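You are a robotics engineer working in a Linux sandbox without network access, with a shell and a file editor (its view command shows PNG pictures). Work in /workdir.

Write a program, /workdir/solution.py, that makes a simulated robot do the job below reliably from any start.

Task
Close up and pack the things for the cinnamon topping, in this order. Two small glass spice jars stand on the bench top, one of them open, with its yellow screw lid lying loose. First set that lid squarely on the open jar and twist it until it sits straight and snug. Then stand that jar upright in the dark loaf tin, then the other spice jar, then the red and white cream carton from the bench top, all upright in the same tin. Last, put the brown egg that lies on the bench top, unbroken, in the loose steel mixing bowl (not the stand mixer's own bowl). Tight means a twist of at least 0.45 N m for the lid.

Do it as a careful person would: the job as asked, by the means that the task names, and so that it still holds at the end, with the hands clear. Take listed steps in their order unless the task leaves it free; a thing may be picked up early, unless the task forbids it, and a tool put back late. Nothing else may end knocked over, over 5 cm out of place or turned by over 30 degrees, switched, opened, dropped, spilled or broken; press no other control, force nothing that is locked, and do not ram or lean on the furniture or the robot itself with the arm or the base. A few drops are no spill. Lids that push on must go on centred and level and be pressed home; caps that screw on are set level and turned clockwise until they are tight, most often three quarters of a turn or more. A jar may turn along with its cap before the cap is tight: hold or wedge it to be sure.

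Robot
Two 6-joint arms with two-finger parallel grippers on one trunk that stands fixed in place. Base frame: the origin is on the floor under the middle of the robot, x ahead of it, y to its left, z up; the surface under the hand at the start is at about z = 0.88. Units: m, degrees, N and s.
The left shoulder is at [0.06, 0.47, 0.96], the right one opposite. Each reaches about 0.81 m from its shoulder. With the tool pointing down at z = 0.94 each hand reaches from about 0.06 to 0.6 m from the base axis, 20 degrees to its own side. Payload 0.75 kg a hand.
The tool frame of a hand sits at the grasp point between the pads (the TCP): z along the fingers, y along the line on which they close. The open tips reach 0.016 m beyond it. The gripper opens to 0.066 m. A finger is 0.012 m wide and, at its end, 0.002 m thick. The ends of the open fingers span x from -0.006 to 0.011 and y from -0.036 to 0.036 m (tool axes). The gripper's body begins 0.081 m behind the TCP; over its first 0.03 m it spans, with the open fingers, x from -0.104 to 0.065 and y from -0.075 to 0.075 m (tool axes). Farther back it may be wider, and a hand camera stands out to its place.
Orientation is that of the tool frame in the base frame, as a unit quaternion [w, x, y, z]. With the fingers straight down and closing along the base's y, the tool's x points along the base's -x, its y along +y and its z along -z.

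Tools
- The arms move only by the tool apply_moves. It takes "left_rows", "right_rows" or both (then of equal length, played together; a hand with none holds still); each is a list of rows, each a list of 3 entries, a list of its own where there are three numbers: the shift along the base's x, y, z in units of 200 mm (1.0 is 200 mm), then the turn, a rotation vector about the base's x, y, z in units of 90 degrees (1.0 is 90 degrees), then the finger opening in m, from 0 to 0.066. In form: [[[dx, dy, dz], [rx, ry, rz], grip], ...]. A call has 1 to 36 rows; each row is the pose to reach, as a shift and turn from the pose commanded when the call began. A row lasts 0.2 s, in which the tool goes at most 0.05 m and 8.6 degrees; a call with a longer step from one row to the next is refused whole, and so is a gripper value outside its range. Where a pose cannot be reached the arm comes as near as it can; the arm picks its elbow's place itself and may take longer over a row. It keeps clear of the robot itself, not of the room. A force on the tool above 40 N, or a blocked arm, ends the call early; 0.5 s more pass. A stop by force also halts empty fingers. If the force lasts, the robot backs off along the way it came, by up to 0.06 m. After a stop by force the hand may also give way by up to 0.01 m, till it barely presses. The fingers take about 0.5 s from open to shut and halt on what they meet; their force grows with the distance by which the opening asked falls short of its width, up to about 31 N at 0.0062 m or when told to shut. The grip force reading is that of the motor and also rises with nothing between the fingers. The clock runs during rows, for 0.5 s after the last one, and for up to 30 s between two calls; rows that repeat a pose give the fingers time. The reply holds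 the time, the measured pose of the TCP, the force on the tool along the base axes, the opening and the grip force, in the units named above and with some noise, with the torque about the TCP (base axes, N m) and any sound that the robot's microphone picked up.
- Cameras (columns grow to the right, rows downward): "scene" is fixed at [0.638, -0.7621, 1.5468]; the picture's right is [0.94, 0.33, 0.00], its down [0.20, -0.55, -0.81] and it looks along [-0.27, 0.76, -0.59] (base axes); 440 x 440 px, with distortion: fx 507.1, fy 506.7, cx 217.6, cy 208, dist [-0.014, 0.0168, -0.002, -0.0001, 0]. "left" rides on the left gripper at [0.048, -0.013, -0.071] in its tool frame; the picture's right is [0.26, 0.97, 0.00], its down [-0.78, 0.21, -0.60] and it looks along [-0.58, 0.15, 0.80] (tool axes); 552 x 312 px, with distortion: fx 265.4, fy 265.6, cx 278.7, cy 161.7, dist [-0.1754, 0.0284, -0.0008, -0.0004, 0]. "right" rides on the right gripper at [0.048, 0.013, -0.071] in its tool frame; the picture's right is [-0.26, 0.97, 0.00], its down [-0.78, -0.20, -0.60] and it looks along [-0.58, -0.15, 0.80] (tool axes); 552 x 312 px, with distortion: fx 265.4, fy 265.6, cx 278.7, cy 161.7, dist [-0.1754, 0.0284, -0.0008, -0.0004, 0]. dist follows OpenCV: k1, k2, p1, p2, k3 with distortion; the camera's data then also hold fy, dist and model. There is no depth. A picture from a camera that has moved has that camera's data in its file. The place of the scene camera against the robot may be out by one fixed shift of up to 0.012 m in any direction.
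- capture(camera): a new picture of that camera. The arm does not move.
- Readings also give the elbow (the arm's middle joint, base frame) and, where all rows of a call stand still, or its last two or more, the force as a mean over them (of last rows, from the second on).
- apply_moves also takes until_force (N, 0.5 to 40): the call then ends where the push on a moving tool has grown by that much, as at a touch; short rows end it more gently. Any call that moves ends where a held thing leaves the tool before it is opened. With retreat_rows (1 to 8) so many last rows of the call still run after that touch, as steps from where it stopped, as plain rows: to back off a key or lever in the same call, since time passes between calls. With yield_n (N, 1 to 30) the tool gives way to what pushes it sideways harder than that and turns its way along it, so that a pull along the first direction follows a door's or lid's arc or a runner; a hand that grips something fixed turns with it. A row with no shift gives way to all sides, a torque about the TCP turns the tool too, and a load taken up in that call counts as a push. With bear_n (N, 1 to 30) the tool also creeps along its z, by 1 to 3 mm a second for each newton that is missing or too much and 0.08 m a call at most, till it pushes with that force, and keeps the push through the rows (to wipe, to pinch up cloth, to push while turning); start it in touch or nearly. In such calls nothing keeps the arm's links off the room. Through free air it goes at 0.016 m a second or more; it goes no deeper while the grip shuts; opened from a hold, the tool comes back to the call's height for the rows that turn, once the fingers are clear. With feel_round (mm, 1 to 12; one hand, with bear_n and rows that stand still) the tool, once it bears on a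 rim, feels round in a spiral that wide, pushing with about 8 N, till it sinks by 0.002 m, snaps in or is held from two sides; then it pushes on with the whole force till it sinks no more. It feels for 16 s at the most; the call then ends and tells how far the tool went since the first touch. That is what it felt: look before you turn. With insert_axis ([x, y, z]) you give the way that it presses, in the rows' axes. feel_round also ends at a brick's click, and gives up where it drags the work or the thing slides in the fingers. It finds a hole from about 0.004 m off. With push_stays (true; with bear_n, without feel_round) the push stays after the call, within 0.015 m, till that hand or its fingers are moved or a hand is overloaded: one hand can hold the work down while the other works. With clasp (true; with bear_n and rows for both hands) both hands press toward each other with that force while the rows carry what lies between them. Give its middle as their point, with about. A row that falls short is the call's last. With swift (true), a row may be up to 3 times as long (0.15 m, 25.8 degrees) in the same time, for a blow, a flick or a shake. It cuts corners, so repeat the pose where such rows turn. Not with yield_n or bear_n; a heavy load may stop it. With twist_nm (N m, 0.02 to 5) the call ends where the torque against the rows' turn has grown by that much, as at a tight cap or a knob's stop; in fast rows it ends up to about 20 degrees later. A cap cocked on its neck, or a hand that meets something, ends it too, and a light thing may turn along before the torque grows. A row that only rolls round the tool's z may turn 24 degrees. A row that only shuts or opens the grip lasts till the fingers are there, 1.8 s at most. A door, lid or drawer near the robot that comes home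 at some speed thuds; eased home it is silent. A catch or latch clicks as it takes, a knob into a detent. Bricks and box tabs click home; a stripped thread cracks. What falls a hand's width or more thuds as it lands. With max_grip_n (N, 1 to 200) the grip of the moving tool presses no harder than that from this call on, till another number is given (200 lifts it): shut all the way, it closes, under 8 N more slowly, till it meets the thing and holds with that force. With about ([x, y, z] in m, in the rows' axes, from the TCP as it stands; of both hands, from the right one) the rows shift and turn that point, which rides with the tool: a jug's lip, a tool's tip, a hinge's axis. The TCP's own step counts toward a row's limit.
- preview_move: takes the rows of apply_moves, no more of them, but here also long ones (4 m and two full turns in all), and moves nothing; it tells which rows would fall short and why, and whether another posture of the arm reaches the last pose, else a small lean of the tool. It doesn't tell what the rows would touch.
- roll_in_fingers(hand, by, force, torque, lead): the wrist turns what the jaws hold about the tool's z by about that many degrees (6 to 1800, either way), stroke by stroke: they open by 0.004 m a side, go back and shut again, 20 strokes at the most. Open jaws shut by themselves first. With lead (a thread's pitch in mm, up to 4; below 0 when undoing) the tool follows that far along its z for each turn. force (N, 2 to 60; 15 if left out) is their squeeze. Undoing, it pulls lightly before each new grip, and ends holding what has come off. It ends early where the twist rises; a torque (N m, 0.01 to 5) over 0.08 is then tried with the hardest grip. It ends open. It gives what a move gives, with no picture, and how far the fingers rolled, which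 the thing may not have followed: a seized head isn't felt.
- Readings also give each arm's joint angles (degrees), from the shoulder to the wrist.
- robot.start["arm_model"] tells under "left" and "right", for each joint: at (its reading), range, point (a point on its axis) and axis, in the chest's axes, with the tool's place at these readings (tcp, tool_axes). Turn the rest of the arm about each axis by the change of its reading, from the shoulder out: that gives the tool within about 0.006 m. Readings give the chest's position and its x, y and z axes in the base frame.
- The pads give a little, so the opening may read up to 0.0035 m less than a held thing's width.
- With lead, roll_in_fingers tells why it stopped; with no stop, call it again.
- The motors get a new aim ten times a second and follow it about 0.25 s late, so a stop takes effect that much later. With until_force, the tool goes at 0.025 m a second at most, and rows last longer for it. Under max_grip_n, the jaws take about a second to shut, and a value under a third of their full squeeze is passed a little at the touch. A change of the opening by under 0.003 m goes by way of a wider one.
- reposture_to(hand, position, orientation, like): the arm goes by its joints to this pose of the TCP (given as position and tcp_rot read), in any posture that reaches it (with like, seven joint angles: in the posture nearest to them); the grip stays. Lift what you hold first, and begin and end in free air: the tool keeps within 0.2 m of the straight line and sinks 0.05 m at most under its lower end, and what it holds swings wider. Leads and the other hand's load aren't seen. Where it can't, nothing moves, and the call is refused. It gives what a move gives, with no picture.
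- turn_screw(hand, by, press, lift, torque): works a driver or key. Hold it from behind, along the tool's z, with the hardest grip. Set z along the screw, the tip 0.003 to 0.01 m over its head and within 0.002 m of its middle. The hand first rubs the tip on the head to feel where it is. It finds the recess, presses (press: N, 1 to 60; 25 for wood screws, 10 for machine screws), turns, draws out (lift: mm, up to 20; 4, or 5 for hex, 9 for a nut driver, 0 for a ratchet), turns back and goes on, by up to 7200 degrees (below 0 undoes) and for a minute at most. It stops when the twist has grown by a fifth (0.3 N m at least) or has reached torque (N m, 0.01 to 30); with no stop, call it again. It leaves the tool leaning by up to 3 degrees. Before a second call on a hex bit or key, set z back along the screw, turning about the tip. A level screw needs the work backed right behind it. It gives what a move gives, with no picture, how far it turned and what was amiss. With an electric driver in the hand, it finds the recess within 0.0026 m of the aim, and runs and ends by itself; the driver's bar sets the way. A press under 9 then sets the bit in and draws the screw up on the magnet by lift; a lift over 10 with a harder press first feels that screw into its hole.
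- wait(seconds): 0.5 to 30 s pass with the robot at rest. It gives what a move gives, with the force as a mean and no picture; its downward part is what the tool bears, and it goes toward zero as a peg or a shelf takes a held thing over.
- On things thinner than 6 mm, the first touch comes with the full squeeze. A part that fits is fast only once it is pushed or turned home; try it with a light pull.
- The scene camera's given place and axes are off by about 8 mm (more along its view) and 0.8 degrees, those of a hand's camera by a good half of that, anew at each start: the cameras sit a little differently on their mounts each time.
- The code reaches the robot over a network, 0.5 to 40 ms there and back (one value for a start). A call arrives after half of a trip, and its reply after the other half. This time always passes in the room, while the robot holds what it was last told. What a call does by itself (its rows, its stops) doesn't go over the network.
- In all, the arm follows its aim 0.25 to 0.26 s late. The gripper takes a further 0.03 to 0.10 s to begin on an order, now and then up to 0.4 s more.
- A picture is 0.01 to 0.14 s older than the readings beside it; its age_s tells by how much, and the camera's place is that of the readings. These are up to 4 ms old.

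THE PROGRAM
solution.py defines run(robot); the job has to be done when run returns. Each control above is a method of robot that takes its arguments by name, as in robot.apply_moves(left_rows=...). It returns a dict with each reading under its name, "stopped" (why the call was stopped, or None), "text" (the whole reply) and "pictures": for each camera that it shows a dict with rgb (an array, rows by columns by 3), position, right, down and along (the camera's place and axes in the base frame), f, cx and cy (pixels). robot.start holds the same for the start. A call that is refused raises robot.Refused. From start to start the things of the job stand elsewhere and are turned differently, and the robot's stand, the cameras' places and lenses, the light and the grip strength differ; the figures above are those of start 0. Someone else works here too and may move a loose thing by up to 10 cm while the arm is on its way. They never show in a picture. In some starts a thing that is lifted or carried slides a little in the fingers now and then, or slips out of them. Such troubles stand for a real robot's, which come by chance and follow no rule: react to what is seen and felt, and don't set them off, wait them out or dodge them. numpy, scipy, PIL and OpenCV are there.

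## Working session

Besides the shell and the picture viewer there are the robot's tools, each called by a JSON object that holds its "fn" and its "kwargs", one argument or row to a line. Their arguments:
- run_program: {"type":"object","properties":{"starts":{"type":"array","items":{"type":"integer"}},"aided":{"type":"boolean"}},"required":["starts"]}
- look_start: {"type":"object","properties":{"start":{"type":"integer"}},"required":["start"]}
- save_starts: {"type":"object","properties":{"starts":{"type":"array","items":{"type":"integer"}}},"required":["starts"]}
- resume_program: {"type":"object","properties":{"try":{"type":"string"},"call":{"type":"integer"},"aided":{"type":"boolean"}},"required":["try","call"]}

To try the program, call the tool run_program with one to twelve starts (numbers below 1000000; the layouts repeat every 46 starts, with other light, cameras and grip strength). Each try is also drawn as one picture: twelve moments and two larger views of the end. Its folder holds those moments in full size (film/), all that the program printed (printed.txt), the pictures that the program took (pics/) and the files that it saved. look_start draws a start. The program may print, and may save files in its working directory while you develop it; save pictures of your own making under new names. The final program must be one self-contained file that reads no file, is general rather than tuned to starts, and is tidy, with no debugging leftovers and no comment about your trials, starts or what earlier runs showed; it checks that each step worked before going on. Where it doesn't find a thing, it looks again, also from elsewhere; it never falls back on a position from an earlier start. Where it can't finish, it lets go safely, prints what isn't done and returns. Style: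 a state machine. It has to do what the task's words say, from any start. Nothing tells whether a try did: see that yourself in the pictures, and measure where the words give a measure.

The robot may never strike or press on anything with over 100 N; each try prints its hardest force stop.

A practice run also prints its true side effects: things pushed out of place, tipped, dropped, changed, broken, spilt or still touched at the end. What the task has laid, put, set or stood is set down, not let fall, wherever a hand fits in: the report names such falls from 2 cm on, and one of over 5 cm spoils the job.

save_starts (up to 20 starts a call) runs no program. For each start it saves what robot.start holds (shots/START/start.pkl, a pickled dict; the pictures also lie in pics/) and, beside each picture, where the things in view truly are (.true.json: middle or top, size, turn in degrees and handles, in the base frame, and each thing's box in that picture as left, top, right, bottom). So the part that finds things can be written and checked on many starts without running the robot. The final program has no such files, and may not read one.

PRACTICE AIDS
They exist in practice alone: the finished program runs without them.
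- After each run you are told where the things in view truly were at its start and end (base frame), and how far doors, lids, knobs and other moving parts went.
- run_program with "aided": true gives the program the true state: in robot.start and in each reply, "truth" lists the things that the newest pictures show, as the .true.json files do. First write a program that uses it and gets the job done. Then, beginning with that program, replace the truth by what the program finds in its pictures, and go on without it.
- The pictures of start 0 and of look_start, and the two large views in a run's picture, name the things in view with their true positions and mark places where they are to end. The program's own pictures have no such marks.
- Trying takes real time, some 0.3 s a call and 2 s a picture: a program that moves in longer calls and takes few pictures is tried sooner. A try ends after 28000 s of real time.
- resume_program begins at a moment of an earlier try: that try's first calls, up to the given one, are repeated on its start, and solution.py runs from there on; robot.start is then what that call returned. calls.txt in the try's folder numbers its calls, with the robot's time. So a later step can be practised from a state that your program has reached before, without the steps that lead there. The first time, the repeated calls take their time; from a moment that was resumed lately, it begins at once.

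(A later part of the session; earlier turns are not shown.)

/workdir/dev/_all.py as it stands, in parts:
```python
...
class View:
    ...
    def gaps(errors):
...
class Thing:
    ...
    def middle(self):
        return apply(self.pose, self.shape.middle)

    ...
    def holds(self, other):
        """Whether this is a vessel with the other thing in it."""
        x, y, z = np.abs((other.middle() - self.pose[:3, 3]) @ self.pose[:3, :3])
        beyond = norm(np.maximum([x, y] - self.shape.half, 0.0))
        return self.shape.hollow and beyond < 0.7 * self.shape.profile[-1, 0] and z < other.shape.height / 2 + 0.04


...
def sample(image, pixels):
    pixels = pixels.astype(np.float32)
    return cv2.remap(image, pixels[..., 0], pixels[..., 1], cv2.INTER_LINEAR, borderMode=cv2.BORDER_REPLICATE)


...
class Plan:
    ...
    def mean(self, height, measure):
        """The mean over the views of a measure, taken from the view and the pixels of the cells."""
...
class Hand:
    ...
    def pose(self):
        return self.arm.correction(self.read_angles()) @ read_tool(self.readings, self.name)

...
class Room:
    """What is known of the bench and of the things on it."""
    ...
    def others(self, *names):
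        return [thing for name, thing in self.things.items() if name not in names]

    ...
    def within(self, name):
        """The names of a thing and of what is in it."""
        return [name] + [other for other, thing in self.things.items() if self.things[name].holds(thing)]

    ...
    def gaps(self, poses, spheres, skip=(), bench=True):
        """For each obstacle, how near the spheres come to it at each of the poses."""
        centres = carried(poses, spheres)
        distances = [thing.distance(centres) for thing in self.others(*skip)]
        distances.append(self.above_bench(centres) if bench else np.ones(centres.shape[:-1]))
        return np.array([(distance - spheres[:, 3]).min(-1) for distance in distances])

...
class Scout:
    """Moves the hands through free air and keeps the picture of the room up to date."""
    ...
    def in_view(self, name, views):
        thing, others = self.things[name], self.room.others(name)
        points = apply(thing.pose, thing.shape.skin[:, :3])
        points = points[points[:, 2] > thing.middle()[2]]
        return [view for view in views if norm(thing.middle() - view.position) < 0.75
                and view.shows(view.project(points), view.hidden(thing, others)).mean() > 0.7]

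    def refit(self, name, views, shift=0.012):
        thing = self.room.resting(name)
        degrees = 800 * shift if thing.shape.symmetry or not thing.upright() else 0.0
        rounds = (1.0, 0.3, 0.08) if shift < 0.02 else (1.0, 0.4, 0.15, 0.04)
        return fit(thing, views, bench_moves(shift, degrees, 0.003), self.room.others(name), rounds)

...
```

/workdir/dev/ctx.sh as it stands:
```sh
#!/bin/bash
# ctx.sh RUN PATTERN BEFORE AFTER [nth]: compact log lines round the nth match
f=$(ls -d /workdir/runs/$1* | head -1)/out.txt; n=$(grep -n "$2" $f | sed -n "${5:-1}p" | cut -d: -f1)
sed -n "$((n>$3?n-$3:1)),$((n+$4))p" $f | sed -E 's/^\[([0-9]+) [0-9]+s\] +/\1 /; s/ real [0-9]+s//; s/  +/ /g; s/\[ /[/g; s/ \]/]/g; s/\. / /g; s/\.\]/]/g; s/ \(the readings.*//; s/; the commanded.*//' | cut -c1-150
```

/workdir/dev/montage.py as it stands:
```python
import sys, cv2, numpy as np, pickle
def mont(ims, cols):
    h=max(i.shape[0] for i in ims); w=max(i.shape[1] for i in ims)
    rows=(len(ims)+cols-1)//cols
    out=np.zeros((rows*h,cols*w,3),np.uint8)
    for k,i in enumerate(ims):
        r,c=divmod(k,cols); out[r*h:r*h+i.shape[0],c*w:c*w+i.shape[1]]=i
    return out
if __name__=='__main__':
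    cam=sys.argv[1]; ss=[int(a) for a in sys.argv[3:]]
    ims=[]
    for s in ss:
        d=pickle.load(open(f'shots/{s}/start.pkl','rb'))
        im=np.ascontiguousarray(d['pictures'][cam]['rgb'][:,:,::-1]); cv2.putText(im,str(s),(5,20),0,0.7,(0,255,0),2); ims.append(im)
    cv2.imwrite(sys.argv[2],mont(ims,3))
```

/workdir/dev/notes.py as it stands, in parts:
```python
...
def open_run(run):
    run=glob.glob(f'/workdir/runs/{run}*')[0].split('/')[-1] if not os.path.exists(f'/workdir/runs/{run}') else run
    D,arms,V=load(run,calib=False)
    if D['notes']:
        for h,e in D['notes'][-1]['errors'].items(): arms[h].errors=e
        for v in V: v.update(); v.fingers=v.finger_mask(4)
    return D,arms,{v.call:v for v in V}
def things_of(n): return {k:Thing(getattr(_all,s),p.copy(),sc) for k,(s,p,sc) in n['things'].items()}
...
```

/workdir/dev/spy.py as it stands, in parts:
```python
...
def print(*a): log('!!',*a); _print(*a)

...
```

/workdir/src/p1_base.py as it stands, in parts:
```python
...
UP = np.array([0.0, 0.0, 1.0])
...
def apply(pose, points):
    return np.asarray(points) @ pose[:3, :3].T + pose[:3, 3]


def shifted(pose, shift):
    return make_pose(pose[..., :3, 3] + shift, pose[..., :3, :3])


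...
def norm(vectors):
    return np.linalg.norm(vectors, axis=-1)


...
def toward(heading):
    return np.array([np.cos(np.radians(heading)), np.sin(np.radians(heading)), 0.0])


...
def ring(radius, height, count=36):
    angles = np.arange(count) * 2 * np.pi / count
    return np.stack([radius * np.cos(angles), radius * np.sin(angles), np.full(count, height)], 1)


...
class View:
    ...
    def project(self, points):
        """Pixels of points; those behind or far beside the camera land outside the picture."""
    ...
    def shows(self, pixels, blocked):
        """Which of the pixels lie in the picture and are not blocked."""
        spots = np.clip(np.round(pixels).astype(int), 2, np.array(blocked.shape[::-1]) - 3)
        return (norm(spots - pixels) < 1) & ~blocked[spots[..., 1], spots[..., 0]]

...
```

```bash
cd /workdir; head -c 300 solution.py; echo; for s in 25 26; do echo "--- $s"; dev/ctx.sh 024_start$s INJECT 3 200 1 | grep -v '^[0-9]* [lr] \[' | head -60; done
```

```text
"""Cap the open spice jar, pack both jars and the cream carton in the loaf tin, put the egg in the bowl.

The program first calibrates both arms from their own cameras, then finds the things by fitting their
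known shapes to the pictures, and works through the job as a state machine in which every st
--- 25
47 find egg 22 [0.4448 -0.1973 0.8804] tilt0 s0.78
47 == choose 
47 bench 0.8830347080919957 edge 0.3
47 INJECT ['open jar'] [-0.026 -0.046 0]
47 == pick open jar
47 plan right cost 3.4 lean 0 h 0.055 q [48 16 93 -0 72 3] goal [0.336 -0.12 0.883]
50 sight open jar [50] d [-4.8 -5.1 1.6] [0.336 -0.1598 0.8846] tilt0 s0.21 NOT SEEN
50 SEARCH open jar
63 track open jar [53, 55, 57, 59, 61] d [-5 1 -3] 0.25 wide [-5 2 2] 0.22
63 == choose open jar
63 INJECT ['lid'] [-0.01 0.049 0]
63 == pick lid
63 plan left cost 8.5 lean 0 h 0.022 q [57 38 63 -0 80 -3] goal [0.35 0.06 0.883]
66 sight lid [66] d [-0.6 5.8 0.2] [0.349 0.0361 0.8832] tilt0 s0.06 NOT SEEN
66 SEARCH lid
80 track lid [68, 70, 72, 74, 76, 78] d [-3 4 -0] 0.06 wide [-21 -6 -2] 0.09
80 == choose lid
80 == pick lid
80 plan left cost 8.5 lean 0 h 0.022 q [57 38 63 -0 80 -3] goal [0.35 0.06 0.883]
82 sight lid [82] d [7.5 0.7 0.9] [0.3571 0.0311 0.884] tilt0 s0.06 NOT SEEN
82 SEARCH lid
96 track lid [84, 86, 88, 90, 92, 94] d [0 0 -1] 0.06 wide [-21 4 -0] 0.08
96 == choose lid
96 == pick lid
96 plan left cost 8.5 lean 0 h 0.022 q [57 38 63 -0 80 -3] goal [0.35 0.06 0.883]
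98 sight lid [98] d [3.2 3.9 0.4] [0.3529 0.0343 0.8835] tilt0 s0.05 NOT SEEN
98 SEARCH lid
112 track lid [100, 102, 104, 106, 108, 110] d [-1 -0 1] 0.07 wide [-20 -4 -1] 0.09
112 == choose lid
112 == pick lid
112 plan left cost 8.5 lean 0 h 0.022 q [57 38 63 -0 80 -3] goal [0.35 0.06 0.883]
114 sight lid [114] d [10.2 0.4 0.1] [0.3599 0.0308 0.8831] tilt0 s0.06 NOT SEEN
114 SEARCH lid
128 track lid [116, 118, 120, 122, 124, 126] d [-2 4 -1] 0.06 wide [-20 -3 -0] 0.08
128 == choose lid
128 == pick lid
128 plan left cost 8.5 lean 0 h 0.022 q [57 38 63 -0 80 -3] goal [0.35 0.06 0.883]
130 sight lid [130] d [-0 2.9 -0.2] [0.3496 0.0333 0.8829] tilt0 s0.05 NOT SEEN
130 SEARCH lid
144 track lid [132, 134, 136, 138, 140, 142] d [-1 -0 2] 0.07 wide [-21 -2 -1] 0.09
144 == choose lid
144 == pick lid
144 plan left cost 8.5 lean 0 h 0.022 q [57 38 63 -0 80 -3] goal [0.35 0.06 0.883]
146 sight lid [146] d [4.6 -0 -0.5] [0.3542 0.0304 0.8825] tilt0 s0.05 NOT SEEN
146 SEARCH lid
160 track lid [148, 150, 152, 154, 156, 158] d [-2 -0 -0] 0.06 wide [-21 -3 0] 0.09
160 == choose lid
160 == pick lid
160 plan left cost 8.5 lean 0 h 0.022 q [57 38 63 -0 80 -3] goal [0.35 0.06 0.883]
162 sight lid [162] d [6.8 -0.3 -0.3] [0.3564 0.03 0.8827] tilt0 s0.05 NOT SEEN
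162 SEARCH lid
176 track lid [164, 166, 168, 170, 172, 174] d [0 4 -1] 0.06 wide [-21 -3 0] 0.09
176 == choose lid
176 == pick lid
176 plan left cost 8.5 lean 0 h 0.022 q [57 38 63 -0 80 -3] goal [0.35 0.06 0.883]
178 sight lid [178] d [0.4 -0.8 0.2] [0.3501 0.0296 0.8832] tilt0 s0.05 NOT SEEN
178 SEARCH lid
192 track lid [180, 182, 184, 186, 188, 190] d [-2 1 1] 0.06 wide [-20 -3 0] 0.09
192 == choose lid
192 == give_up lid
--- 26
47 find egg 22 [0.4496 -0.3165 0.8807] tilt0 s0.68
47 == choose 
47 bench 0.8807155651500196 edge 0.29700002
47 INJECT ['open jar'] [-0.07 0.02 0]
47 == pick open jar
47 plan right cost 6.0 lean 0 h 0.055 q [39 20 86 0 73 9] goal [0.333 -0.165 0.8807]
50 sight open jar [50] d [5.8 0.2 -1.9] [0.4113 -0.1865 0.8788] tilt0 s0.16 NOT SEEN
50 SEARCH open jar
63 track open jar [53, 55, 57, 59, 61, 63] d [-0 0 -1] 0.14 wide [14 -12 1] 0.19
63 == choose open jar
63 == pick open jar
63 plan right cost 6.0 lean 0 h 0.055 q [39 20 86 0 73 9] goal [0.333 -0.165 0.8807]
65 sight open jar [65] d [6.6 0.1 -2] [0.4122 -0.1866 0.8787] tilt0 s0.14 NOT SEEN
65 SEARCH open jar
78 track open jar [68, 70, 72, 74, 76, 78] d [-2 1 4] 0.14 wide [14 -13 0] 0.18
78 == choose open jar
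78 == pick open jar
78 plan right cost 6.0 lean 0 h 0.055 q [39 20 86 0 73 9] goal [0.333 -0.165 0.8807]
80 sight open jar [80] d [6.5 8 1] [0.4121 -0.1787 0.8817] tilt0 s0.14 NOT SEEN
80 SEARCH open jar
93 track open jar [83, 85, 87, 89, 91, 93] d [-2 1 4] 0.15 wide [15 -13 0] 0.20
93 == choose open jar
93 == pick open jar
93 plan right cost 6.0 lean 0 h 0.055 q [39 20 86 0 73 9] goal [0.333 -0.165 0.8807]
95 sight open jar [95] d [8.9 9.4 0.8] [0.4145 -0.1774 0.8816] tilt0 s0.13 NOT SEEN
95 SEARCH open jar
108 track open jar [98, 100, 102, 104, 106, 108] d [-4 -3 3] 0.15 wide [25 -15 -0] 0.21
108 == choose open jar
108 == pick open jar
108 plan right cost 6.0 lean 0 h 0.055 q [39 20 86 0 73 9] goal [0.333 -0.165 0.8807]
110 sight open jar [110] d [3.9 7.8 1.4] [0.4095 -0.179 0.8821] tilt0 s0.13 NOT SEEN
110 SEARCH open jar
123 track open jar [113, 115, 117, 119, 121, 123] d [-2 0 4] 0.14 wide [13 -12 0] 0.18
123 == choose open jar
123 == pick open jar
123 plan right cost 6.0 lean 0 h 0.055 q [39 20 86 0 73 9] goal [0.333 -0.165 0.8807]
125 sight open jar [125] d [3.7 -0.2 -0.4] [0.4093 -0.1869 0.8803] tilt0 s0.15 NOT SEEN
125 SEARCH open jar
138 track open jar [128, 130, 132, 134, 136, 138] d [-4 -2 4] 0.14 wide [26 -16 1] 0.20
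138 == choose open jar
138 == pick open jar
138 plan right cost 6.0 lean 0 h 0.055 q [39 20 86 0 73 9] goal [0.333 -0.165 0.8807]
140 sight open jar [140] d [12.2 11.2 -1] [0.4177 -0.1755 0.8797] tilt0 s0.13 NOT SEEN
140 SEARCH open jar
153 track open jar [143, 145, 147, 149, 151, 153] d [-4 -3 3] 0.15 wide [13 -12 0] 0.18
153 == choose open jar
153 == pick open jar
153 plan right cost 6.0 lean 0 h 0.055 q [39 20 86 0 73 9] goal [0.333 -0.165 0.8807]
155 sight open jar [155] d [13.7 10.3 -1.1] [0.4193 -0.1764 0.8796] tilt0 s0.14 NOT SEEN
155 SEARCH open jar
168 track open jar [158, 160, 162, 164, 166, 168] d [1 -4 -3] 0.14 wide [24 -15 1] 0.20
168 == choose open jar
168 == give_up open jar
168 !! Not done: screw the lid on tight; stand the open jar in the tin; stand the other jar in the tin; stand the carton in the tin; put the egg in th
```

```bash
cd /workdir && echo "--- 24"; grep -n INJECT runs/024_start24/out.txt; grep -v '\] *[lr] \[' runs/024_start24/out.txt | tail -60 | cut -c1-160; echo --- 22;  grep -v '\] *[lr] \[' runs/024_start22/out.txt | head -20 | cut -c1-160
```

```text
--- 24
11:[47 96s]    INJECT ['open jar'] [ 0.019 -0.082  0.   ]
54:[86 182s]    INJECT ['lid'] [ 0.05  -0.018  0.   ]
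87:[113 241s]    INJECT ['open jar'] [-0.005 -0.079  0.   ]
172:[186 371s]    INJECT ['tin', 'tin'] [-0.07   0.014  0.   ]
211:[211 408s]    INJECT ['other jar'] [ 0.056 -0.056  0.   ]
[199 391s]    track tin [199] d [ 1. -1. -1.] 0.70 wide [ 1. -1. -1.] 0.68
[199 391s] == set_down open jar real 634s
[205 400s]       grip r 0.0562 w 0.0564 0.0 [ 0.4439 -0.0689  0.9549] 
[206 402s] == review open jar real 651s
[207 402s]       truth spice jar [0.442, -0.069, 0.934] -45.0 0
[207 402s]       truth lid [0.442, -0.069, 0.979] -11.0 0
[211 408s]    track tin [210] d [ 1. -2. -1.] 0.71 wide [ 2. -4. -2.] 0.61
[211 408s]    track open jar [210, 211] d [-1.  0. -0.] 0.61 wide [-1.  0. -0.] 0.62
[211 408s] == choose open jar real 663s
[211 408s]    INJECT ['other jar'] [ 0.056 -0.056  0.   ]
[211 408s] == pick other jar real 663s
[211 408s]    plan left cost 7.1 lean 30 h 0.068 q [ 67.  23.  84. -28.  56.  64.] goal [ 0.4427 -0.0083  0.8878]
[213 416s]    sight other jar [213] d [-9.3  9.5  0.7] [0.3298 0.0331 0.8824] tilt0 s0.09 NOT SEEN
[213 416s]    SEARCH other jar
[227 447s]    track other jar [215, 217, 219, 223, 225] d [-0.  0.  2.] 0.12 wide [ 14. -30.   2.] 0.14
[227 447s] == choose other jar real 714s
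[227 447s] == pick other jar real 715s
[227 447s]    plan left cost 7.1 lean 30 h 0.068 q [ 67.  23.  84. -28.  56.  64.] goal [ 0.4427 -0.0083  0.8878]
[230 455s]    sight other jar [230] d [-8.5 -0.4 -0.4] [0.3306 0.0233 0.8813] tilt0 s0.09 NOT SEEN
[230 455s]    SEARCH other jar
[244 486s]    track other jar [232, 234, 236, 240, 242] d [-3.  1.  3.] 0.13 wide [35. 41.  0.] 0.14
[244 486s] == choose other jar real 769s
[244 486s] == pick other jar real 770s
[244 486s]    plan left cost 7.1 lean 30 h 0.068 q [ 67.  23.  84. -28.  56.  64.] goal [ 0.4427 -0.0083  0.8878]
[247 495s]    sight other jar [247] d [-5.1  9.2 -1.6] [0.334  0.0329 0.8801] tilt0 s0.09 NOT SEEN
[247 495s]    SEARCH other jar
[261 526s]    track other jar [249, 251, 253, 257, 259] d [-0.  4. -1.] 0.13 wide [24. 27. -3.] 0.13
[261 526s] == choose other jar real 822s
[261 526s] == pick other jar real 822s
[261 526s]    plan left cost 7.1 lean 30 h 0.068 q [ 67.  23.  84. -28.  56.  64.] goal [ 0.4427 -0.0083  0.8878]
[264 534s]    sight other jar [264] d [-8.2 -1.9 -1.1] [0.3309 0.0217 0.8806] tilt0 s0.09 NOT SEEN
[264 534s]    SEARCH other jar
[278 565s]    track other jar [266, 268, 270, 274, 276] d [-1.  3. -0.] 0.13 wide [23. 27.  1.] 0.14
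[278 565s] == choose other jar real 878s
[278 565s] == pick other jar real 878s
[278 565s]    plan left cost 7.1 lean 30 h 0.068 q [ 67.  23.  84. -28.  56.  64.] goal [ 0.4427 -0.0083  0.8878]
[281 574s]    sight other jar [281] d [-13.1 -12.6  -0.5] [0.3261 0.011  0.8812] tilt0 s0.08 NOT SEEN
[281 574s]    SEARCH other jar
[295 605s]    track other jar [283, 285, 287, 291, 293] d [-0.  3. -3.] 0.14 wide [-42.  16.   1.] 0.19
[295 605s] == choose other jar real 926s
[295 605s] == pick other jar real 927s
[295 605s]    plan left cost 7.1 lean 30 h 0.068 q [ 67.  23.  84. -28.  56.  64.] goal [ 0.4427 -0.0083  0.8878]
[298 613s]    sight other jar [298] d [-8.   3.2 -0.1] [0.3312 0.0268 0.8816] tilt0 s0.09 NOT SEEN
[298 613s]    SEARCH other jar
[312 645s]    track other jar [300, 302, 304, 308, 310] d [-1. -1.  1.] 0.14 wide [36. 32.  1.] 0.15
[312 645s] == choose other jar real 967s
[312 645s] == pick other jar real 968s
[312 645s]    plan left cost 7.1 lean 30 h 0.068 q [ 67.  23.  84. -28.  56.  64.] goal [ 0.4427 -0.0083  0.8878]
[315 653s]    sight other jar [315] d [-7.7 -0.6  0.7] [0.3314 0.023  0.8824] tilt0 s0.09 NOT SEEN
[315 653s]    SEARCH other jar
[329 684s]    track other jar [317, 319, 321, 325, 327] d [-2. -1.  1.] 0.13 wide [ 23. -25.  -1.] 0.14
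[329 684s] == choose other jar real 1014s
[329 684s] == pick other jar real 1015s
[329 684s]    plan left cost 7.1 lean 30 h 0.068 q [ 67.  23.  84. -28.  56.  64.] goal [ 0.4427 -0.0083  0.8878]
[332 693s]    sight other jar [332] d [-7.5 10.8 -0.7] [0.3316 0.0344 0.881 ] tilt0 s0.09 NOT SEEN
[332 693s]    SEARCH other jar
[346 724s]    track other jar [334, 336, 338, 342, 344] d [-2.  0.  2.] 0.13 wide [ 14. -31.   0.] 0.15
[346 724s] == choose other jar real 1067s
[346 724s] == give_up other jar real 1067s
[346 724s] !! Not done: stand the other jar in the tin; stand the carton in the tin; put the egg in the bowl
--- 22
[0 0s] == survey  real 0s
[47 97s]    find tin 22 [0.4871 0.0502 0.8809] tilt0 s0.79
[47 97s]    find bowl 22 [ 0.6428 -0.254   0.8807] tilt0 s0.68
[47 97s]    find carton 22 [0.4942 0.2368 0.8799] tilt0 s0.80
[47 97s]    find other jar 22 [0.37   0.3152 0.8813] tilt0 s0.86
[47 97s]    find lid 22 [ 0.356  -0.0696  0.8786] tilt0 s0.73
[47 97s]    find open jar 22 [ 0.3309 -0.1367  0.8802] tilt0 s0.63
[47 97s]    find egg 22 [ 0.4492 -0.3613  0.879 ] tilt0 s0.75
[47 97s] == choose  real 178s
[47 97s]    bench 0.8802409894598782 edge 0.29700002
[47 97s]    INJECT ['lid'] [0.037 0.078 0.   ]
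[47 97s] !! Setback in choose: there is no way to move the lid
[47 97s] == recover lid real 179s
[47 97s] Traceback (most recent call last):
  File "solution.py", line 1812, in run
    try: _run(REC)
         ~~~~^^^^^
  File "solution.py", line 1788, in run
    Job(robot).run()
    ~~~~~~~~~~~~~~^^
```

```bash
cd /workdir && cat dev/notes.py; grep -n 'INJECT\|SEARCH\|find \|Setback\|stays' runs/024_start18/out.txt runs/024_start23/out.txt | grep -v 'stays egg True' | cut -c6-150; dev/ctx.sh 024_start18 'does not go down' 28 12 1
```

```text
"""notes.py RUN [filter ...]: crops of the fits in a run. filter: name or call or lo-hi or 'low'"""
from lib import *
import _all
def open_run(run):
    run=glob.glob(f'/workdir/runs/{run}*')[0].split('/')[-1] if not os.path.exists(f'/workdir/runs/{run}') else run
    D,arms,V=load(run,calib=False)
    if D['notes']:
        for h,e in D['notes'][-1]['errors'].items(): arms[h].errors=e
        for v in V: v.update(); v.fingers=v.finger_mask(4)
    return D,arms,{v.call:v for v in V}
def things_of(n): return {k:Thing(getattr(_all,s),p.copy(),sc) for k,(s,p,sc) in n['things'].items()}
if __name__=='__main__':
    D,arms,V=open_run(sys.argv[1]); ims=[]; fl=sys.argv[2:]
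    names=[f for f in fl if not f[0].isdigit() and f!='low']; rng=[tuple(map(int,(f+'-'+f).split('-')[:2])) for f in fl if f[0].isdigit()]
    for n in D['notes']:
        if names and n['name'].replace(' ','') not in names: continue
        if rng and not any(lo<=n['call']<=hi for lo,hi in rng): continue
        if 'low' in fl and n['score']>.45: continue
        T=things_of(n); th=Thing(getattr(_all,n['shape']),n['pose']); oth=[t for k,t in T.items() if k!=n['name']]
        vs=sorted([V[c] for c in n['views'] if V[c].may_show(th)],key=lambda v:norm(v.position-th.middle()))[:3]
        for v in vs: ims.append(label(crop(v,th,oth,230,1.5),f"{n['call']}/{v.call}{v.arm.name[0]} {n['kind'][0]} {n['name']} {n['score']:.2f}"))
    print(len(ims)); cv2.imwrite('/workdir/m1.png',mont(ims[:35],7))
024_start18/out.txt:2:[47 96s]    find tin 22 [ 0.4932 -0.0039  0.8845] tilt0 s0.73
024_start18/out.txt:3:[47 96s]    find bowl 22 [ 0.7074 -0.2022  0.8841] tilt0 s0.69
024_start18/out.txt:4:[47 96s]    find carton 22 [0.3393 0.2513 0.8832] tilt0 s0.75
024_start18/out.txt:5:[47 96s]    find other jar 22 [0.3563 0.1104 0.8835] tilt0 s0.81
024_start18/out.txt:6:[47 96s]    find lid 22 [ 0.3629 -0.1231  0.8807] tilt0 s0.79
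024_start18/out.txt:7:[47 96s]    find open jar 22 [ 0.4478 -0.2985  0.8823] tilt0 s0.72
024_start18/out.txt:8:[47 96s]    find egg 22 [ 0.549  -0.1727  0.885 ] tilt0 s0.90
024_start18/out.txt:11:[47 96s]    INJECT ['open jar'] [-0.027 -0.046  0.   ]
024_start18/out.txt:15:[50 123s]    SEARCH open jar
024_start18/out.txt:23:[61 141s]    stays open jar False 0.0
024_start18/out.txt:24:[61 141s]    find open jar 5 [ 0.447  -0.2985  0.8837] tilt0 s0.79
024_start18/out.txt:52:[82 170s]    INJECT ['lid'] [ 0.039 -0.077  0.   ]
024_start18/out.txt:60:[86 180s]    SEARCH lid
024_start18/out.txt:69:[99 210s]    stays lid False 0.0
024_start18/out.txt:70:[99 210s]    find lid 6 [ 0.3619 -0.1234  0.8821] tilt0 s0.73
024_start18/out.txt:84:[108 227s]    INJECT ['open jar'] [0.029 0.068 0.   ]
024_start18/out.txt:89:[110 227s]    stays open jar False 0.24
024_start18/out.txt:90:[110 227s]    SEARCH open jar False
024_start18/out.txt:97:[118 245s]    stays open jar False 0.26
024_start18/out.txt:98:[118 245s]    find open jar 4 [ 0.338  -0.0453  0.8831] tilt0 s0.72
024_start18/out.txt:111:[126 255s] !! Setback in set_down: the lid does not go down on the neck
024_start18/out.txt:132:[141 274s]    stays lid False 1.0
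024_start18/out.txt:133:[141 274s]    SEARCH lid True
024_start18/out.txt:142:[155 306s]    stays lid False 1.0
024_start18/out.txt:143:[155 306s]    find lid 7 [ 0.3317 -0.0539  0.971 ] tilt0 s0.61
024_start18/out.txt:218:[215 415s]    INJECT ['other jar'] [ 0.017 -0.048  0.   ]
024_start18/out.txt:223:[217 420s]    SEARCH other jar
024_start18/out.txt:232:[231 452s]    stays other jar False 0.0
024_start18/out.txt:233:[231 452s]    find other jar 7 [0.3561 0.1103 0.8833] tilt0 s0.76
024_start18/out.txt:270:[254 491s]    INJECT ['carton'] [ 0.003 -0.089  0.   ]
024_start18/out.txt:275:[256 496s]    SEARCH carton
024_start18/out.txt:283:[268 522s]    stays carton False 0.0
024_start18/out.txt:284:[268 522s]    find carton 6 [0.3397 0.2509 0.8826] tilt0 s0.73
024_start18/out.txt:295:[275 537s]    INJECT ['tin', 'tin', 'other jar', 'open jar'] [-0.079 -0.028  0.   ]
024_start18/out.txt:301:[277 537s]    stays open jar False 0.0
024_start18/out.txt:302:[277 537s]    SEARCH open jar False
024_start18/out.txt:311:[285 554s]    stays open jar False 0.0
024_start18/out.txt:312:[285 554s]    find open jar 4 [ 0.4957 -0.0728  0.8881] tilt0 s0.66
024_start18/out.txt:319:[288 559s]    stays tin False 0.0
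024_start18/out.txt:320:[288 559s]    SEARCH tin True
024_start18/out.txt:327:[296 575s]    stays tin False 0.0
024_start18/out.txt:328:[296 575s]    find tin 4 [ 0.4928 -0.0042  0.8847] tilt0 s0.65
024_start18/out.txt:336:[299 579s]    stays other jar False 0.0
024_start18/out.txt:337:[299 579s]    SEARCH other jar False
024_start18/out.txt:343:[307 597s]    stays other jar False 0.0
024_start18/out.txt:344:[307 597s]    find other jar 4 [ 0.4996 -0.0083  0.8884] tilt0 s0.79
024_start18/out.txt:380:[334 642s]    INJECT ['egg'] [-0.067 -0.055  0.   ]
024_start18/out.txt:385:[336 648s]    SEARCH egg
024_start18/out.txt:394:[349 679s]    stays egg False 0.25
024_start18/out.txt:395:[349 679s]    find egg 6 [ 0.5493 -0.1725  0.8839] tilt0 s0.86
024_start18/out.txt:407:[357 694s]    INJECT ['bowl', 'bowl'] [-0.038  0.04   0.   ]
024_start18/out.txt:412:[359 694s]    stays bowl False 0.0
024_start18/out.txt:413:[359 694s]    SEARCH bowl True
024_start18/out.txt:415:[361 696s]    find bowl 1 NOT FOUND
024_start18/out.txt:428:[378 732s]    find bowl 9 NOT FOUND
024_start18/out.txt:429:[378 732s] !! Setback in carry_egg: the bowl cannot be found
024_start18/out.txt:435:[380 732s]    stays bowl False 0.0
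024_start18/out.txt:436:[380 732s]    SEARCH bowl True
024_start18/out.txt:438:[382 735s]    find bowl 1 NOT FOUND
024_start18/out.txt:452:[405 779s]    find bowl 12 NOT FOUND
024_start18/out.txt:453:[405 779s] !! Setback in carry_egg: the bowl cannot be found
024_start18/out.txt:458:[407 779s]    stays bowl False 0.0
024_start18/out.txt:459:[407 779s]    SEARCH bowl True
024_start18/out.txt:461:[409 782s]    find bowl 1 NOT FOUND
024_start18/out.txt:475:[432 826s]    find bowl 12 NOT FOUND
024_start18/out.txt:476:[432 826s] !! Setback in carry_egg: the bowl cannot be found
024_start18/out.txt:497:[451 850s]    stays bowl False 0.0
024_start18/out.txt:498:[451 850s]    SEARCH bowl False
024_start18/out.txt:505:[461 870s]    stays bowl False 0.0
024_start18/out.txt:506:[461 870s]    find bowl 5 [ 0.6532 -0.3088  0.8839] tilt0 s0.65
024_start23/out.txt:2:[47 96s]    find tin 22 [0.4943 0.0492 0.8837] tilt0 s0.71
024_start23/out.txt:3:[47 96s]    find bowl 22 [ 0.7065 -0.1187  0.8856] tilt0 s0.65
024_start23/out.txt:4:[47 96s]    find carton 22 [0.4805 0.2541 0.8831] tilt0 s0.80
024_start23/out.txt:5:[47 96s]    find other jar 22 [0.3684 0.1335 0.8839] tilt0 s0.86
024_start23/out.txt:6:[47 96s]    find lid 22 [ 0.3638 -0.0696  0.882 ] tilt0 s0.79
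024_start23/out.txt:7:[47 96s]    find open jar 22 [ 0.417  -0.1837  0.8844] tilt0 s0.69
024_start23/out.txt:8:[47 96s]    find egg 22 [ 0.468  -0.2674  0.8846] tilt0 s0.83
024_start23/out.txt:11:[47 96s]    INJECT ['open jar'] [0.086 0.016 0.   ]
024_start23/out.txt:15:[50 124s]    SEARCH open jar
024_start23/out.txt:24:[63 155s]    stays open jar False 0.0
024_start23/out.txt:25:[63 155s]    find open jar 6 [ 0.4171 -0.1841  0.883 ] tilt0 s0.74
024_start23/out.txt:56:[87 187s]    INJECT ['lid'] [ 0.016 -0.053  0.   ]
024_start23/out.txt:64:[91 199s]    SEARCH lid
024_start23/out.txt:73:[105 234s]    stays lid False 0.0
024_start23/out.txt:74:[105 234s]    find lid 6 [ 0.3632 -0.0697  0.883 ] tilt0 s0.74
024_start23/out.txt:87:[113 249s]    INJECT ['open jar'] [0.022 0.051 0.   ]
024_start23/out.txt:92:[115 249s]    stays open jar False 0.08
024_start23/out.txt:93:[115 249s]    SEARCH open jar True
024_start23/out.txt:97:[119 260s]    stays open jar False 0.2
024_start23/out.txt:98:[119 260s]    find open jar 2 [ 0.3394 -0.1632  0.8864] tilt0 s0.56
024_start23/out.txt:169:[180 376s]    INJECT ['tin', 'tin'] [-0.016 -0.082  0.   ]
024_start23/out.txt:179:[185 379s]    stays tin False 0.0
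024_start23/out.txt:180:[185 379s]    SEARCH tin True
024_start23/out.txt:184:[189 388s]    stays tin False 0.0
024_start23/out.txt:185:[189 388s]    find tin 2 [0.4926 0.049  0.8848] tilt0 s0.78
024_start23/out.txt:206:[205 412s]    stays open jar False 1.0
024_start23/out.txt:207:[205 412s]    SEARCH open jar True
024_start23/out.txt:216:[215 435s]    INJECT ['other jar'] [ 0.004 -0.096  0.   ]
024_start23/out.txt:221:[217 441s]    SEARCH other jar
024_start23/out.txt:231:[233 476s]    stays other jar False 0.0
024_start23/out.txt:232:[233 476s]    find other jar 8 [0.3685 0.1333 0.8836] tilt0 s0.76
024_start23/out.txt:255:[246 496s]    stays open jar False 1.0
024_start23/out.txt:256:[246 496s]    SEARCH open jar False
024_start23/out.txt:276:[264 528s]    INJECT ['carton'] [-0.023  0.095  0.   ]
024_start23/out.txt:281:[267 538s]    SEARCH carton
024_start23/out.txt:288:[277 558s]    stays carton False 0.0
024_start23/out.txt:289:[277 558s]    find carton 5 [0.4797 0.2545 0.8841] tilt0 s0.74
024_start23/out.txt:345:[316 624s]    INJECT ['egg'] [-0.051  0.062  0.   ]
024_start23/out.txt:350:[318 631s]    SEARCH egg
024_start23/out.txt:359:[331 661s]    stays egg False 0.21
024_start23/out.txt:360:[331 661s]    find egg 6 [ 0.4688 -0.2675  0.8843] tilt0 s0.83
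024_start23/out.txt:373:[340 678s]    INJECT ['bowl', 'bowl'] [-0.061 -0.076  0.   ]
024_start23/out.txt:378:[342 678s]    stays bowl False 0.0
024_start23/out.txt:379:[342 678s]    SEARCH bowl True
024_start23/out.txt:381:[344 680s]    find bowl 1 NOT FOUND
024_start23/out.txt:393:[361 716s]    find bowl 9 [ 0.5996 -0.1721  0.8837] tilt0 s0.66
024_start23/out.txt:408:[375 743s]    stays egg False 0.01
024_start23/out.txt:409:[375 743s]    SEARCH egg True
108 r [0.362 -0.1238 1.0308] err [0 -0.4 1.8] 0.4 F [-5 -6 -8] w 0.0376 
108 INJECT ['open jar'] [0.029 0.068 0]
108 == carry lid
109 truth lid [0.36, -0.119, 1.015] -90.0 0
109 load lid [109] w 0.0376 slid(tool) [-0.1 0.8 -2] [0 1.2 0] [0.3613 -0.1233 1.0098] tilt1 s0.61 
110 track open jar [110] d [2 1 1] 0.15 wide [15 -36 1] 0.16
110 stays open jar False 0.24
110 SEARCH open jar False
111 l [0.4346 0.3042 1.1762] err [0.5 -2.2 0] 0.4 F [-7 2 -6] w 0.066 
113 l [0.2704 0.186 1.1641] err [-0.5 1.1 0.9] 0.2 F [10 -10 12] w 0.066 
115 l [0.1832 0.0675 1.1621] err [-0.4 -0.2 -1.1] 0.3 F [-1 19 -15] w 0.066 
116 truth lid [0.36, -0.119, 1.018] -90.0 1
117 l [0.2695 0.3814 1.1705] err [-0.6 1.4 0.5] 0.2 F [8 -1 11] w 0.066 
118 track open jar [112, 114, 116, 118] d [1 4 0] 0.21 wide [-24 -32 2] 0.28
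118 stays open jar False 0.26
118 find open jar 4 [0.338 -0.0453 0.8831] tilt0 s0.72
118 stays egg True 0.93
119 r [0.3384 -0.0458 1.0312] err [-0.1 0.2 0.5] 0.3 F [-2 -2 2] w 0.0376 
120 truth lid [0.336, -0.041, 1.015] -90.0 1
120 load lid [120] w 0.0376 slid(tool) [0.1 0.3 -0.2] [0 -0.6 0] [0.3377 -0.0451 1.0105] tilt0 s0.63 
121 track open jar [120, 121] d [2 -2 3] 0.68 wide [2 -2 1] 0.61
121 stays egg True 0.79
121 == set_down lid
122 r [0.3385 -0.0459 1.0097] err [-0.4 0.1 -1.1] 0.4 F [16 25 6] w 0.0376 
123 r [0.3392 -0.0456 1.0105] err [0.3 0.4 -0.4] 0.2 F [2 4 -6] w 0.0376 
124 r [0.3386 -0.0469 1.0051] err [-0.3 -0.9 15.3] 1.7 F [12 18 12] w 0.0376 press 
125 r [0.3394 -0.0464 1.0039] err [0.5 -0.5 19] 2.5 F [-4 -7 15] w 0.0376 press 
126 r [0.3387 -0.0464 1.0324] err [-0.1 -0.5 1.2] 0.2 F [-10 -17 -8] w 0.0376 
126 !! Setback in set_down: the lid does not go down on the neck
126 == recover lid
126 == carry lid
127 truth lid [0.336, -0.042, 1.017] -91.0 3
127 load lid [127] w 0.0376 slid(tool) [0.6 -0.3 0.9] [0 -3.8 0] [0.3382 -0.046 1.0108] tilt4 s0.60 
128 track open jar [127, 128] d [2 -2 2] 0.66 wide [2 -2 0] 0.61
128 stays egg True 0.84
128 == set_down lid
129 r [0.3387 -0.0436 1.0322] err [-0.6 1 -0.2] 0.2 F [-16 -24 -12] w 0.0376 
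130 r [0.3393 -0.0447 1.0105] err [-0 -0.2 -1.2] 0.1 F [17 27 9] w 0.0376 
131 r [0.3395 -0.0449 1.011] err [0.2 -0.3 -0.7] 0.1 F [-10 -15 -6] w 0.0376 
132 r [0.3395 -0.0454 0.995] err [0.2 -0.8 4.3] 0.2 F [15 24 7] w 0.0376 press 
133 r [0.3391 -0.0433 0.9936] err [-0.2 1.3 7.9] 1.0 F [8 11 18] w 0.0376 press 
```

```bash
cd /workdir/dev && cat lib.py | sed -n 6,60p; cat > t30.py <<'E'
"""dataset for the presence test: true places and false ones"""
from notes import *
rng=np.random.default_rng(0); out=[]
def marks(thing,views):
    if not thing.shape.mark: return []
    colour,height,radius=thing.shape.mark; c=apply(thing.pose,height*UP); res=[]
    for v in views:
        r=[]
        for f in (.5,1.8,2.4):
            px=v.project(c+ring(radius*f,0,12)); ok=v.shows(px,v.fingers); s=sample(v.colours[colour],px[None])[0]
            r+=[float(np.mean(s*ok)),float(ok.mean())]
        res.append(r)
    return res
for d in sorted(glob.glob('/workdir/runs/02[2-4]_start*')):
    run=d.split('/')[-1]
    try: D,arms,V=open_run(run)
    except Exception as e: print(run,e); continue
    N=[n for n in D['notes'] if n['kind'] in('track','sight')]
    for i in rng.permutation(len(N))[:45]:
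        n=N[i]; name=n['name']; T=things_of(n)
        if name not in T: continue
        S=Scout.__new__(Scout); S.room=Room(); S.room.things=S.things=T; S.room.bench,S.room.edge=n['bench'],n['edge']
        views=[V[c] for c in n['views']]; th=T[name]
        tr=[t for c in D['calls'][max(0,n['call']-12):n['call']] for t in c[2].get('truth') or [] if 'centre' in t and t['name']=={'tin':'loaf tin','bowl':'steel mixing bowl','carton':'single cream carton','lid':'lid','egg':'egg'}.get(name,'spice jar')]
        err=min([norm(np.array(t['centre'])-th.middle()) for t in tr],default=np.nan)
        inv=any(o.holds(th) for o in S.room.others(name))
        for neg in (0,1):
            if neg:
                for _ in range(50):
                    s=rng.uniform(.025,.1)*toward(rng.uniform(0,360)); p=shifted(th.pose,s); p[2,3]=th.pose[2,3]
                    if p[0,3]>S.room.edge+.02 and S.room.gaps(p,th.shape.skin,S.room.within(name),False).min()>.005: break
                else: continue
                T[name]=Thing(th.shape,p)
            sh=S.in_view(name,views); vs=sh or views
            out.append(dict(run=run,call=n['call'],kind=n['kind'],name=name,neg=neg,err=err,inv=inv,shift=norm(s) if neg else 0,show=len(sh),views=[v.call for v in vs],pose=T[name].pose,
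              stayed=S.refit(name,vs,.004).score,sight=S.refit(name,vs).score,moved=S.refit(name,vs,.03).score,marks=marks(T[name],vs)))
    print(run,len(out),flush=True); pickle.dump(out,open('stays.pkl','wb'))
E
timeout 560 python3 t30.py
```

```text
np.set_printoptions(precision=2,suppress=True,linewidth=200)
def load_old(run):
    D=pickle.load(open(f'/workdir/runs/{run}/log.pkl','rb')); arms={h:Arm(h,D['start']) for h in HANDS}
    V=[View(e['pic'],arms[e['cam']],np.radians(e['read'][e['cam']+'_joint angles'])[Arm.JOINTS],e['read'][e['cam']+'_width']) for e in D['log']]
    return D,arms,V
def load(run,calib=True,nsurvey=22):
    """returns D, arms, views (each with .call, .stack, .truth), things"""
    D=pickle.load(open(f'/workdir/runs/{run}/log.pkl','rb')); arms={h:Arm(h,D['start']) for h in HANDS}
    rd=dict(D['start']); V=[]; D['scene']=[]
    for k,(n,kw,r,st) in enumerate(D['calls']):
        if n=='capture':
            h=kw['camera']; p=dict(r['pictures'][h]); p['rgb']=cv2.imdecode(p['rgb'],1)
            if h=='scene': D['scene'].append(p); continue
            v=View(p,arms[h],np.radians(rd[h+'_joint angles'])[Arm.JOINTS],rd[h+'_width']); v.call=k+1; v.stack=st; v.truth=r.get('truth'); V.append(v)
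        elif 'time' in r: rd.update(r)
    if calib:
        f=f'/workdir/dev/cache/{run}.pkl'; os.makedirs('/workdir/dev/cache',exist_ok=True)
        if calib=='new' or not os.path.exists(f):
            calibrate(list(arms.values()),V[:nsurvey]); pickle.dump({h:a.errors for h,a in arms.items()},open(f,'wb'))
        for h,e in pickle.load(open(f,'rb')).items(): arms[h].errors=e
        for v in V: v.update(); v.fingers=v.finger_mask(4)
    return D,arms,V
def true_things(D):
    T={}
    for tr in [D['start'].get('truth')]+[c[2].get('truth') for c in D['calls'][:47]]:
        for t in tr or []:
            c=np.array(t.get('centre',t.get('top'))); n=t['name']
            if n=='lid': n='lid' if c[2]<.9 else 'jarlid' if c[2]<1 else 'cap'
            n={'single cream carton':'carton','loaf tin':'tin','tin':'x','steel mixing bowl':'bowl'}.get(n,n)
            T.setdefault(n+(f'{c[1]:.3f}' if n=='spice jar' else ''),(c,t.get('yaw'),t))
    for k in [k for k in T if k.startswith('spice')]:
        v=T.pop(k); T['jar2' if norm(v[0][:2]-T['jarlid'][0][:2])<.01 else 'jar1']=v
    return T
def bgr(v): return np.ascontiguousarray(v.rgb[:,:,::-1])
def draw(im,v,P,col=(0,255,0),s=1):
    for u in v.project(P):
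        if abs(u).max()<2000: cv2.circle(im,tuple(np.round(((u+.5)*s-.5)*8).astype(int)),4 if s==1 else 8,col,-1,cv2.LINE_AA,3)
def label(im,t): cv2.putText(im,str(t),(4,14),0,0.5,(0,255,0),1); return im
SURV=sorted(os.path.basename(p) for p in glob.glob('/workdir/runs/007_*'))
SH=dict(lid=LID,jar1=OPEN_JAR,jar2=JAR,carton=CARTON,egg=EGG,tin=TIN,bowl=BOWL)
def truth_things(D,off=(0,0,0)):
    T=true_things(D)
    return {n:Thing(s,make_pose(np.r_[T[n][0][:2],.88]+off,turn(UP*np.radians(T[n][1] if s.symmetry else 0)))) for n,s in SH.items() if n in T}
def crop(v,th,others=(),size=200,margin=1.25,dots=True):
    px=v.project(apply(th.pose,th.shape.points)); c=(px.min(0)+px.max(0))/2; r=max((px.max(0)-px.min(0)).max()/2*margin,12); s=size/2/r
    M=np.array([[s,0,size/2-c[0]*s],[0,s,size/2-c[1]*s]]); im=cv2.warpAffine((255*(bgr(v)/255)**.7).astype(np.uint8),M,(size,size),flags=cv2.INTER_CUBIC)
    if dots:
        for part,P,p,n in contour(v,th,v.hidden(th,others)):
            for u in p@M[:,:2].T+M[:,2]: cv2.circle(im,tuple(np.round(u*8).astype(int)),7,(0,255,0),-1,cv2.LINE_AA,3)
    return im
022_start11 86
022_start13 176
022_start14 264
022_start15 349
022_start16 437
022_start17 526
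022_start8 608
022_start9 697
023_start13 785
023_start15 874
023_start17 961
023_start18 1049
023_start19 1135
023_start20 1222
023_start21 1310
023_start8 1397
024_start18 1484
024_start22 1484
024_start23 1574
024_start24 1664
024_start25 1700
024_start26 1732
```

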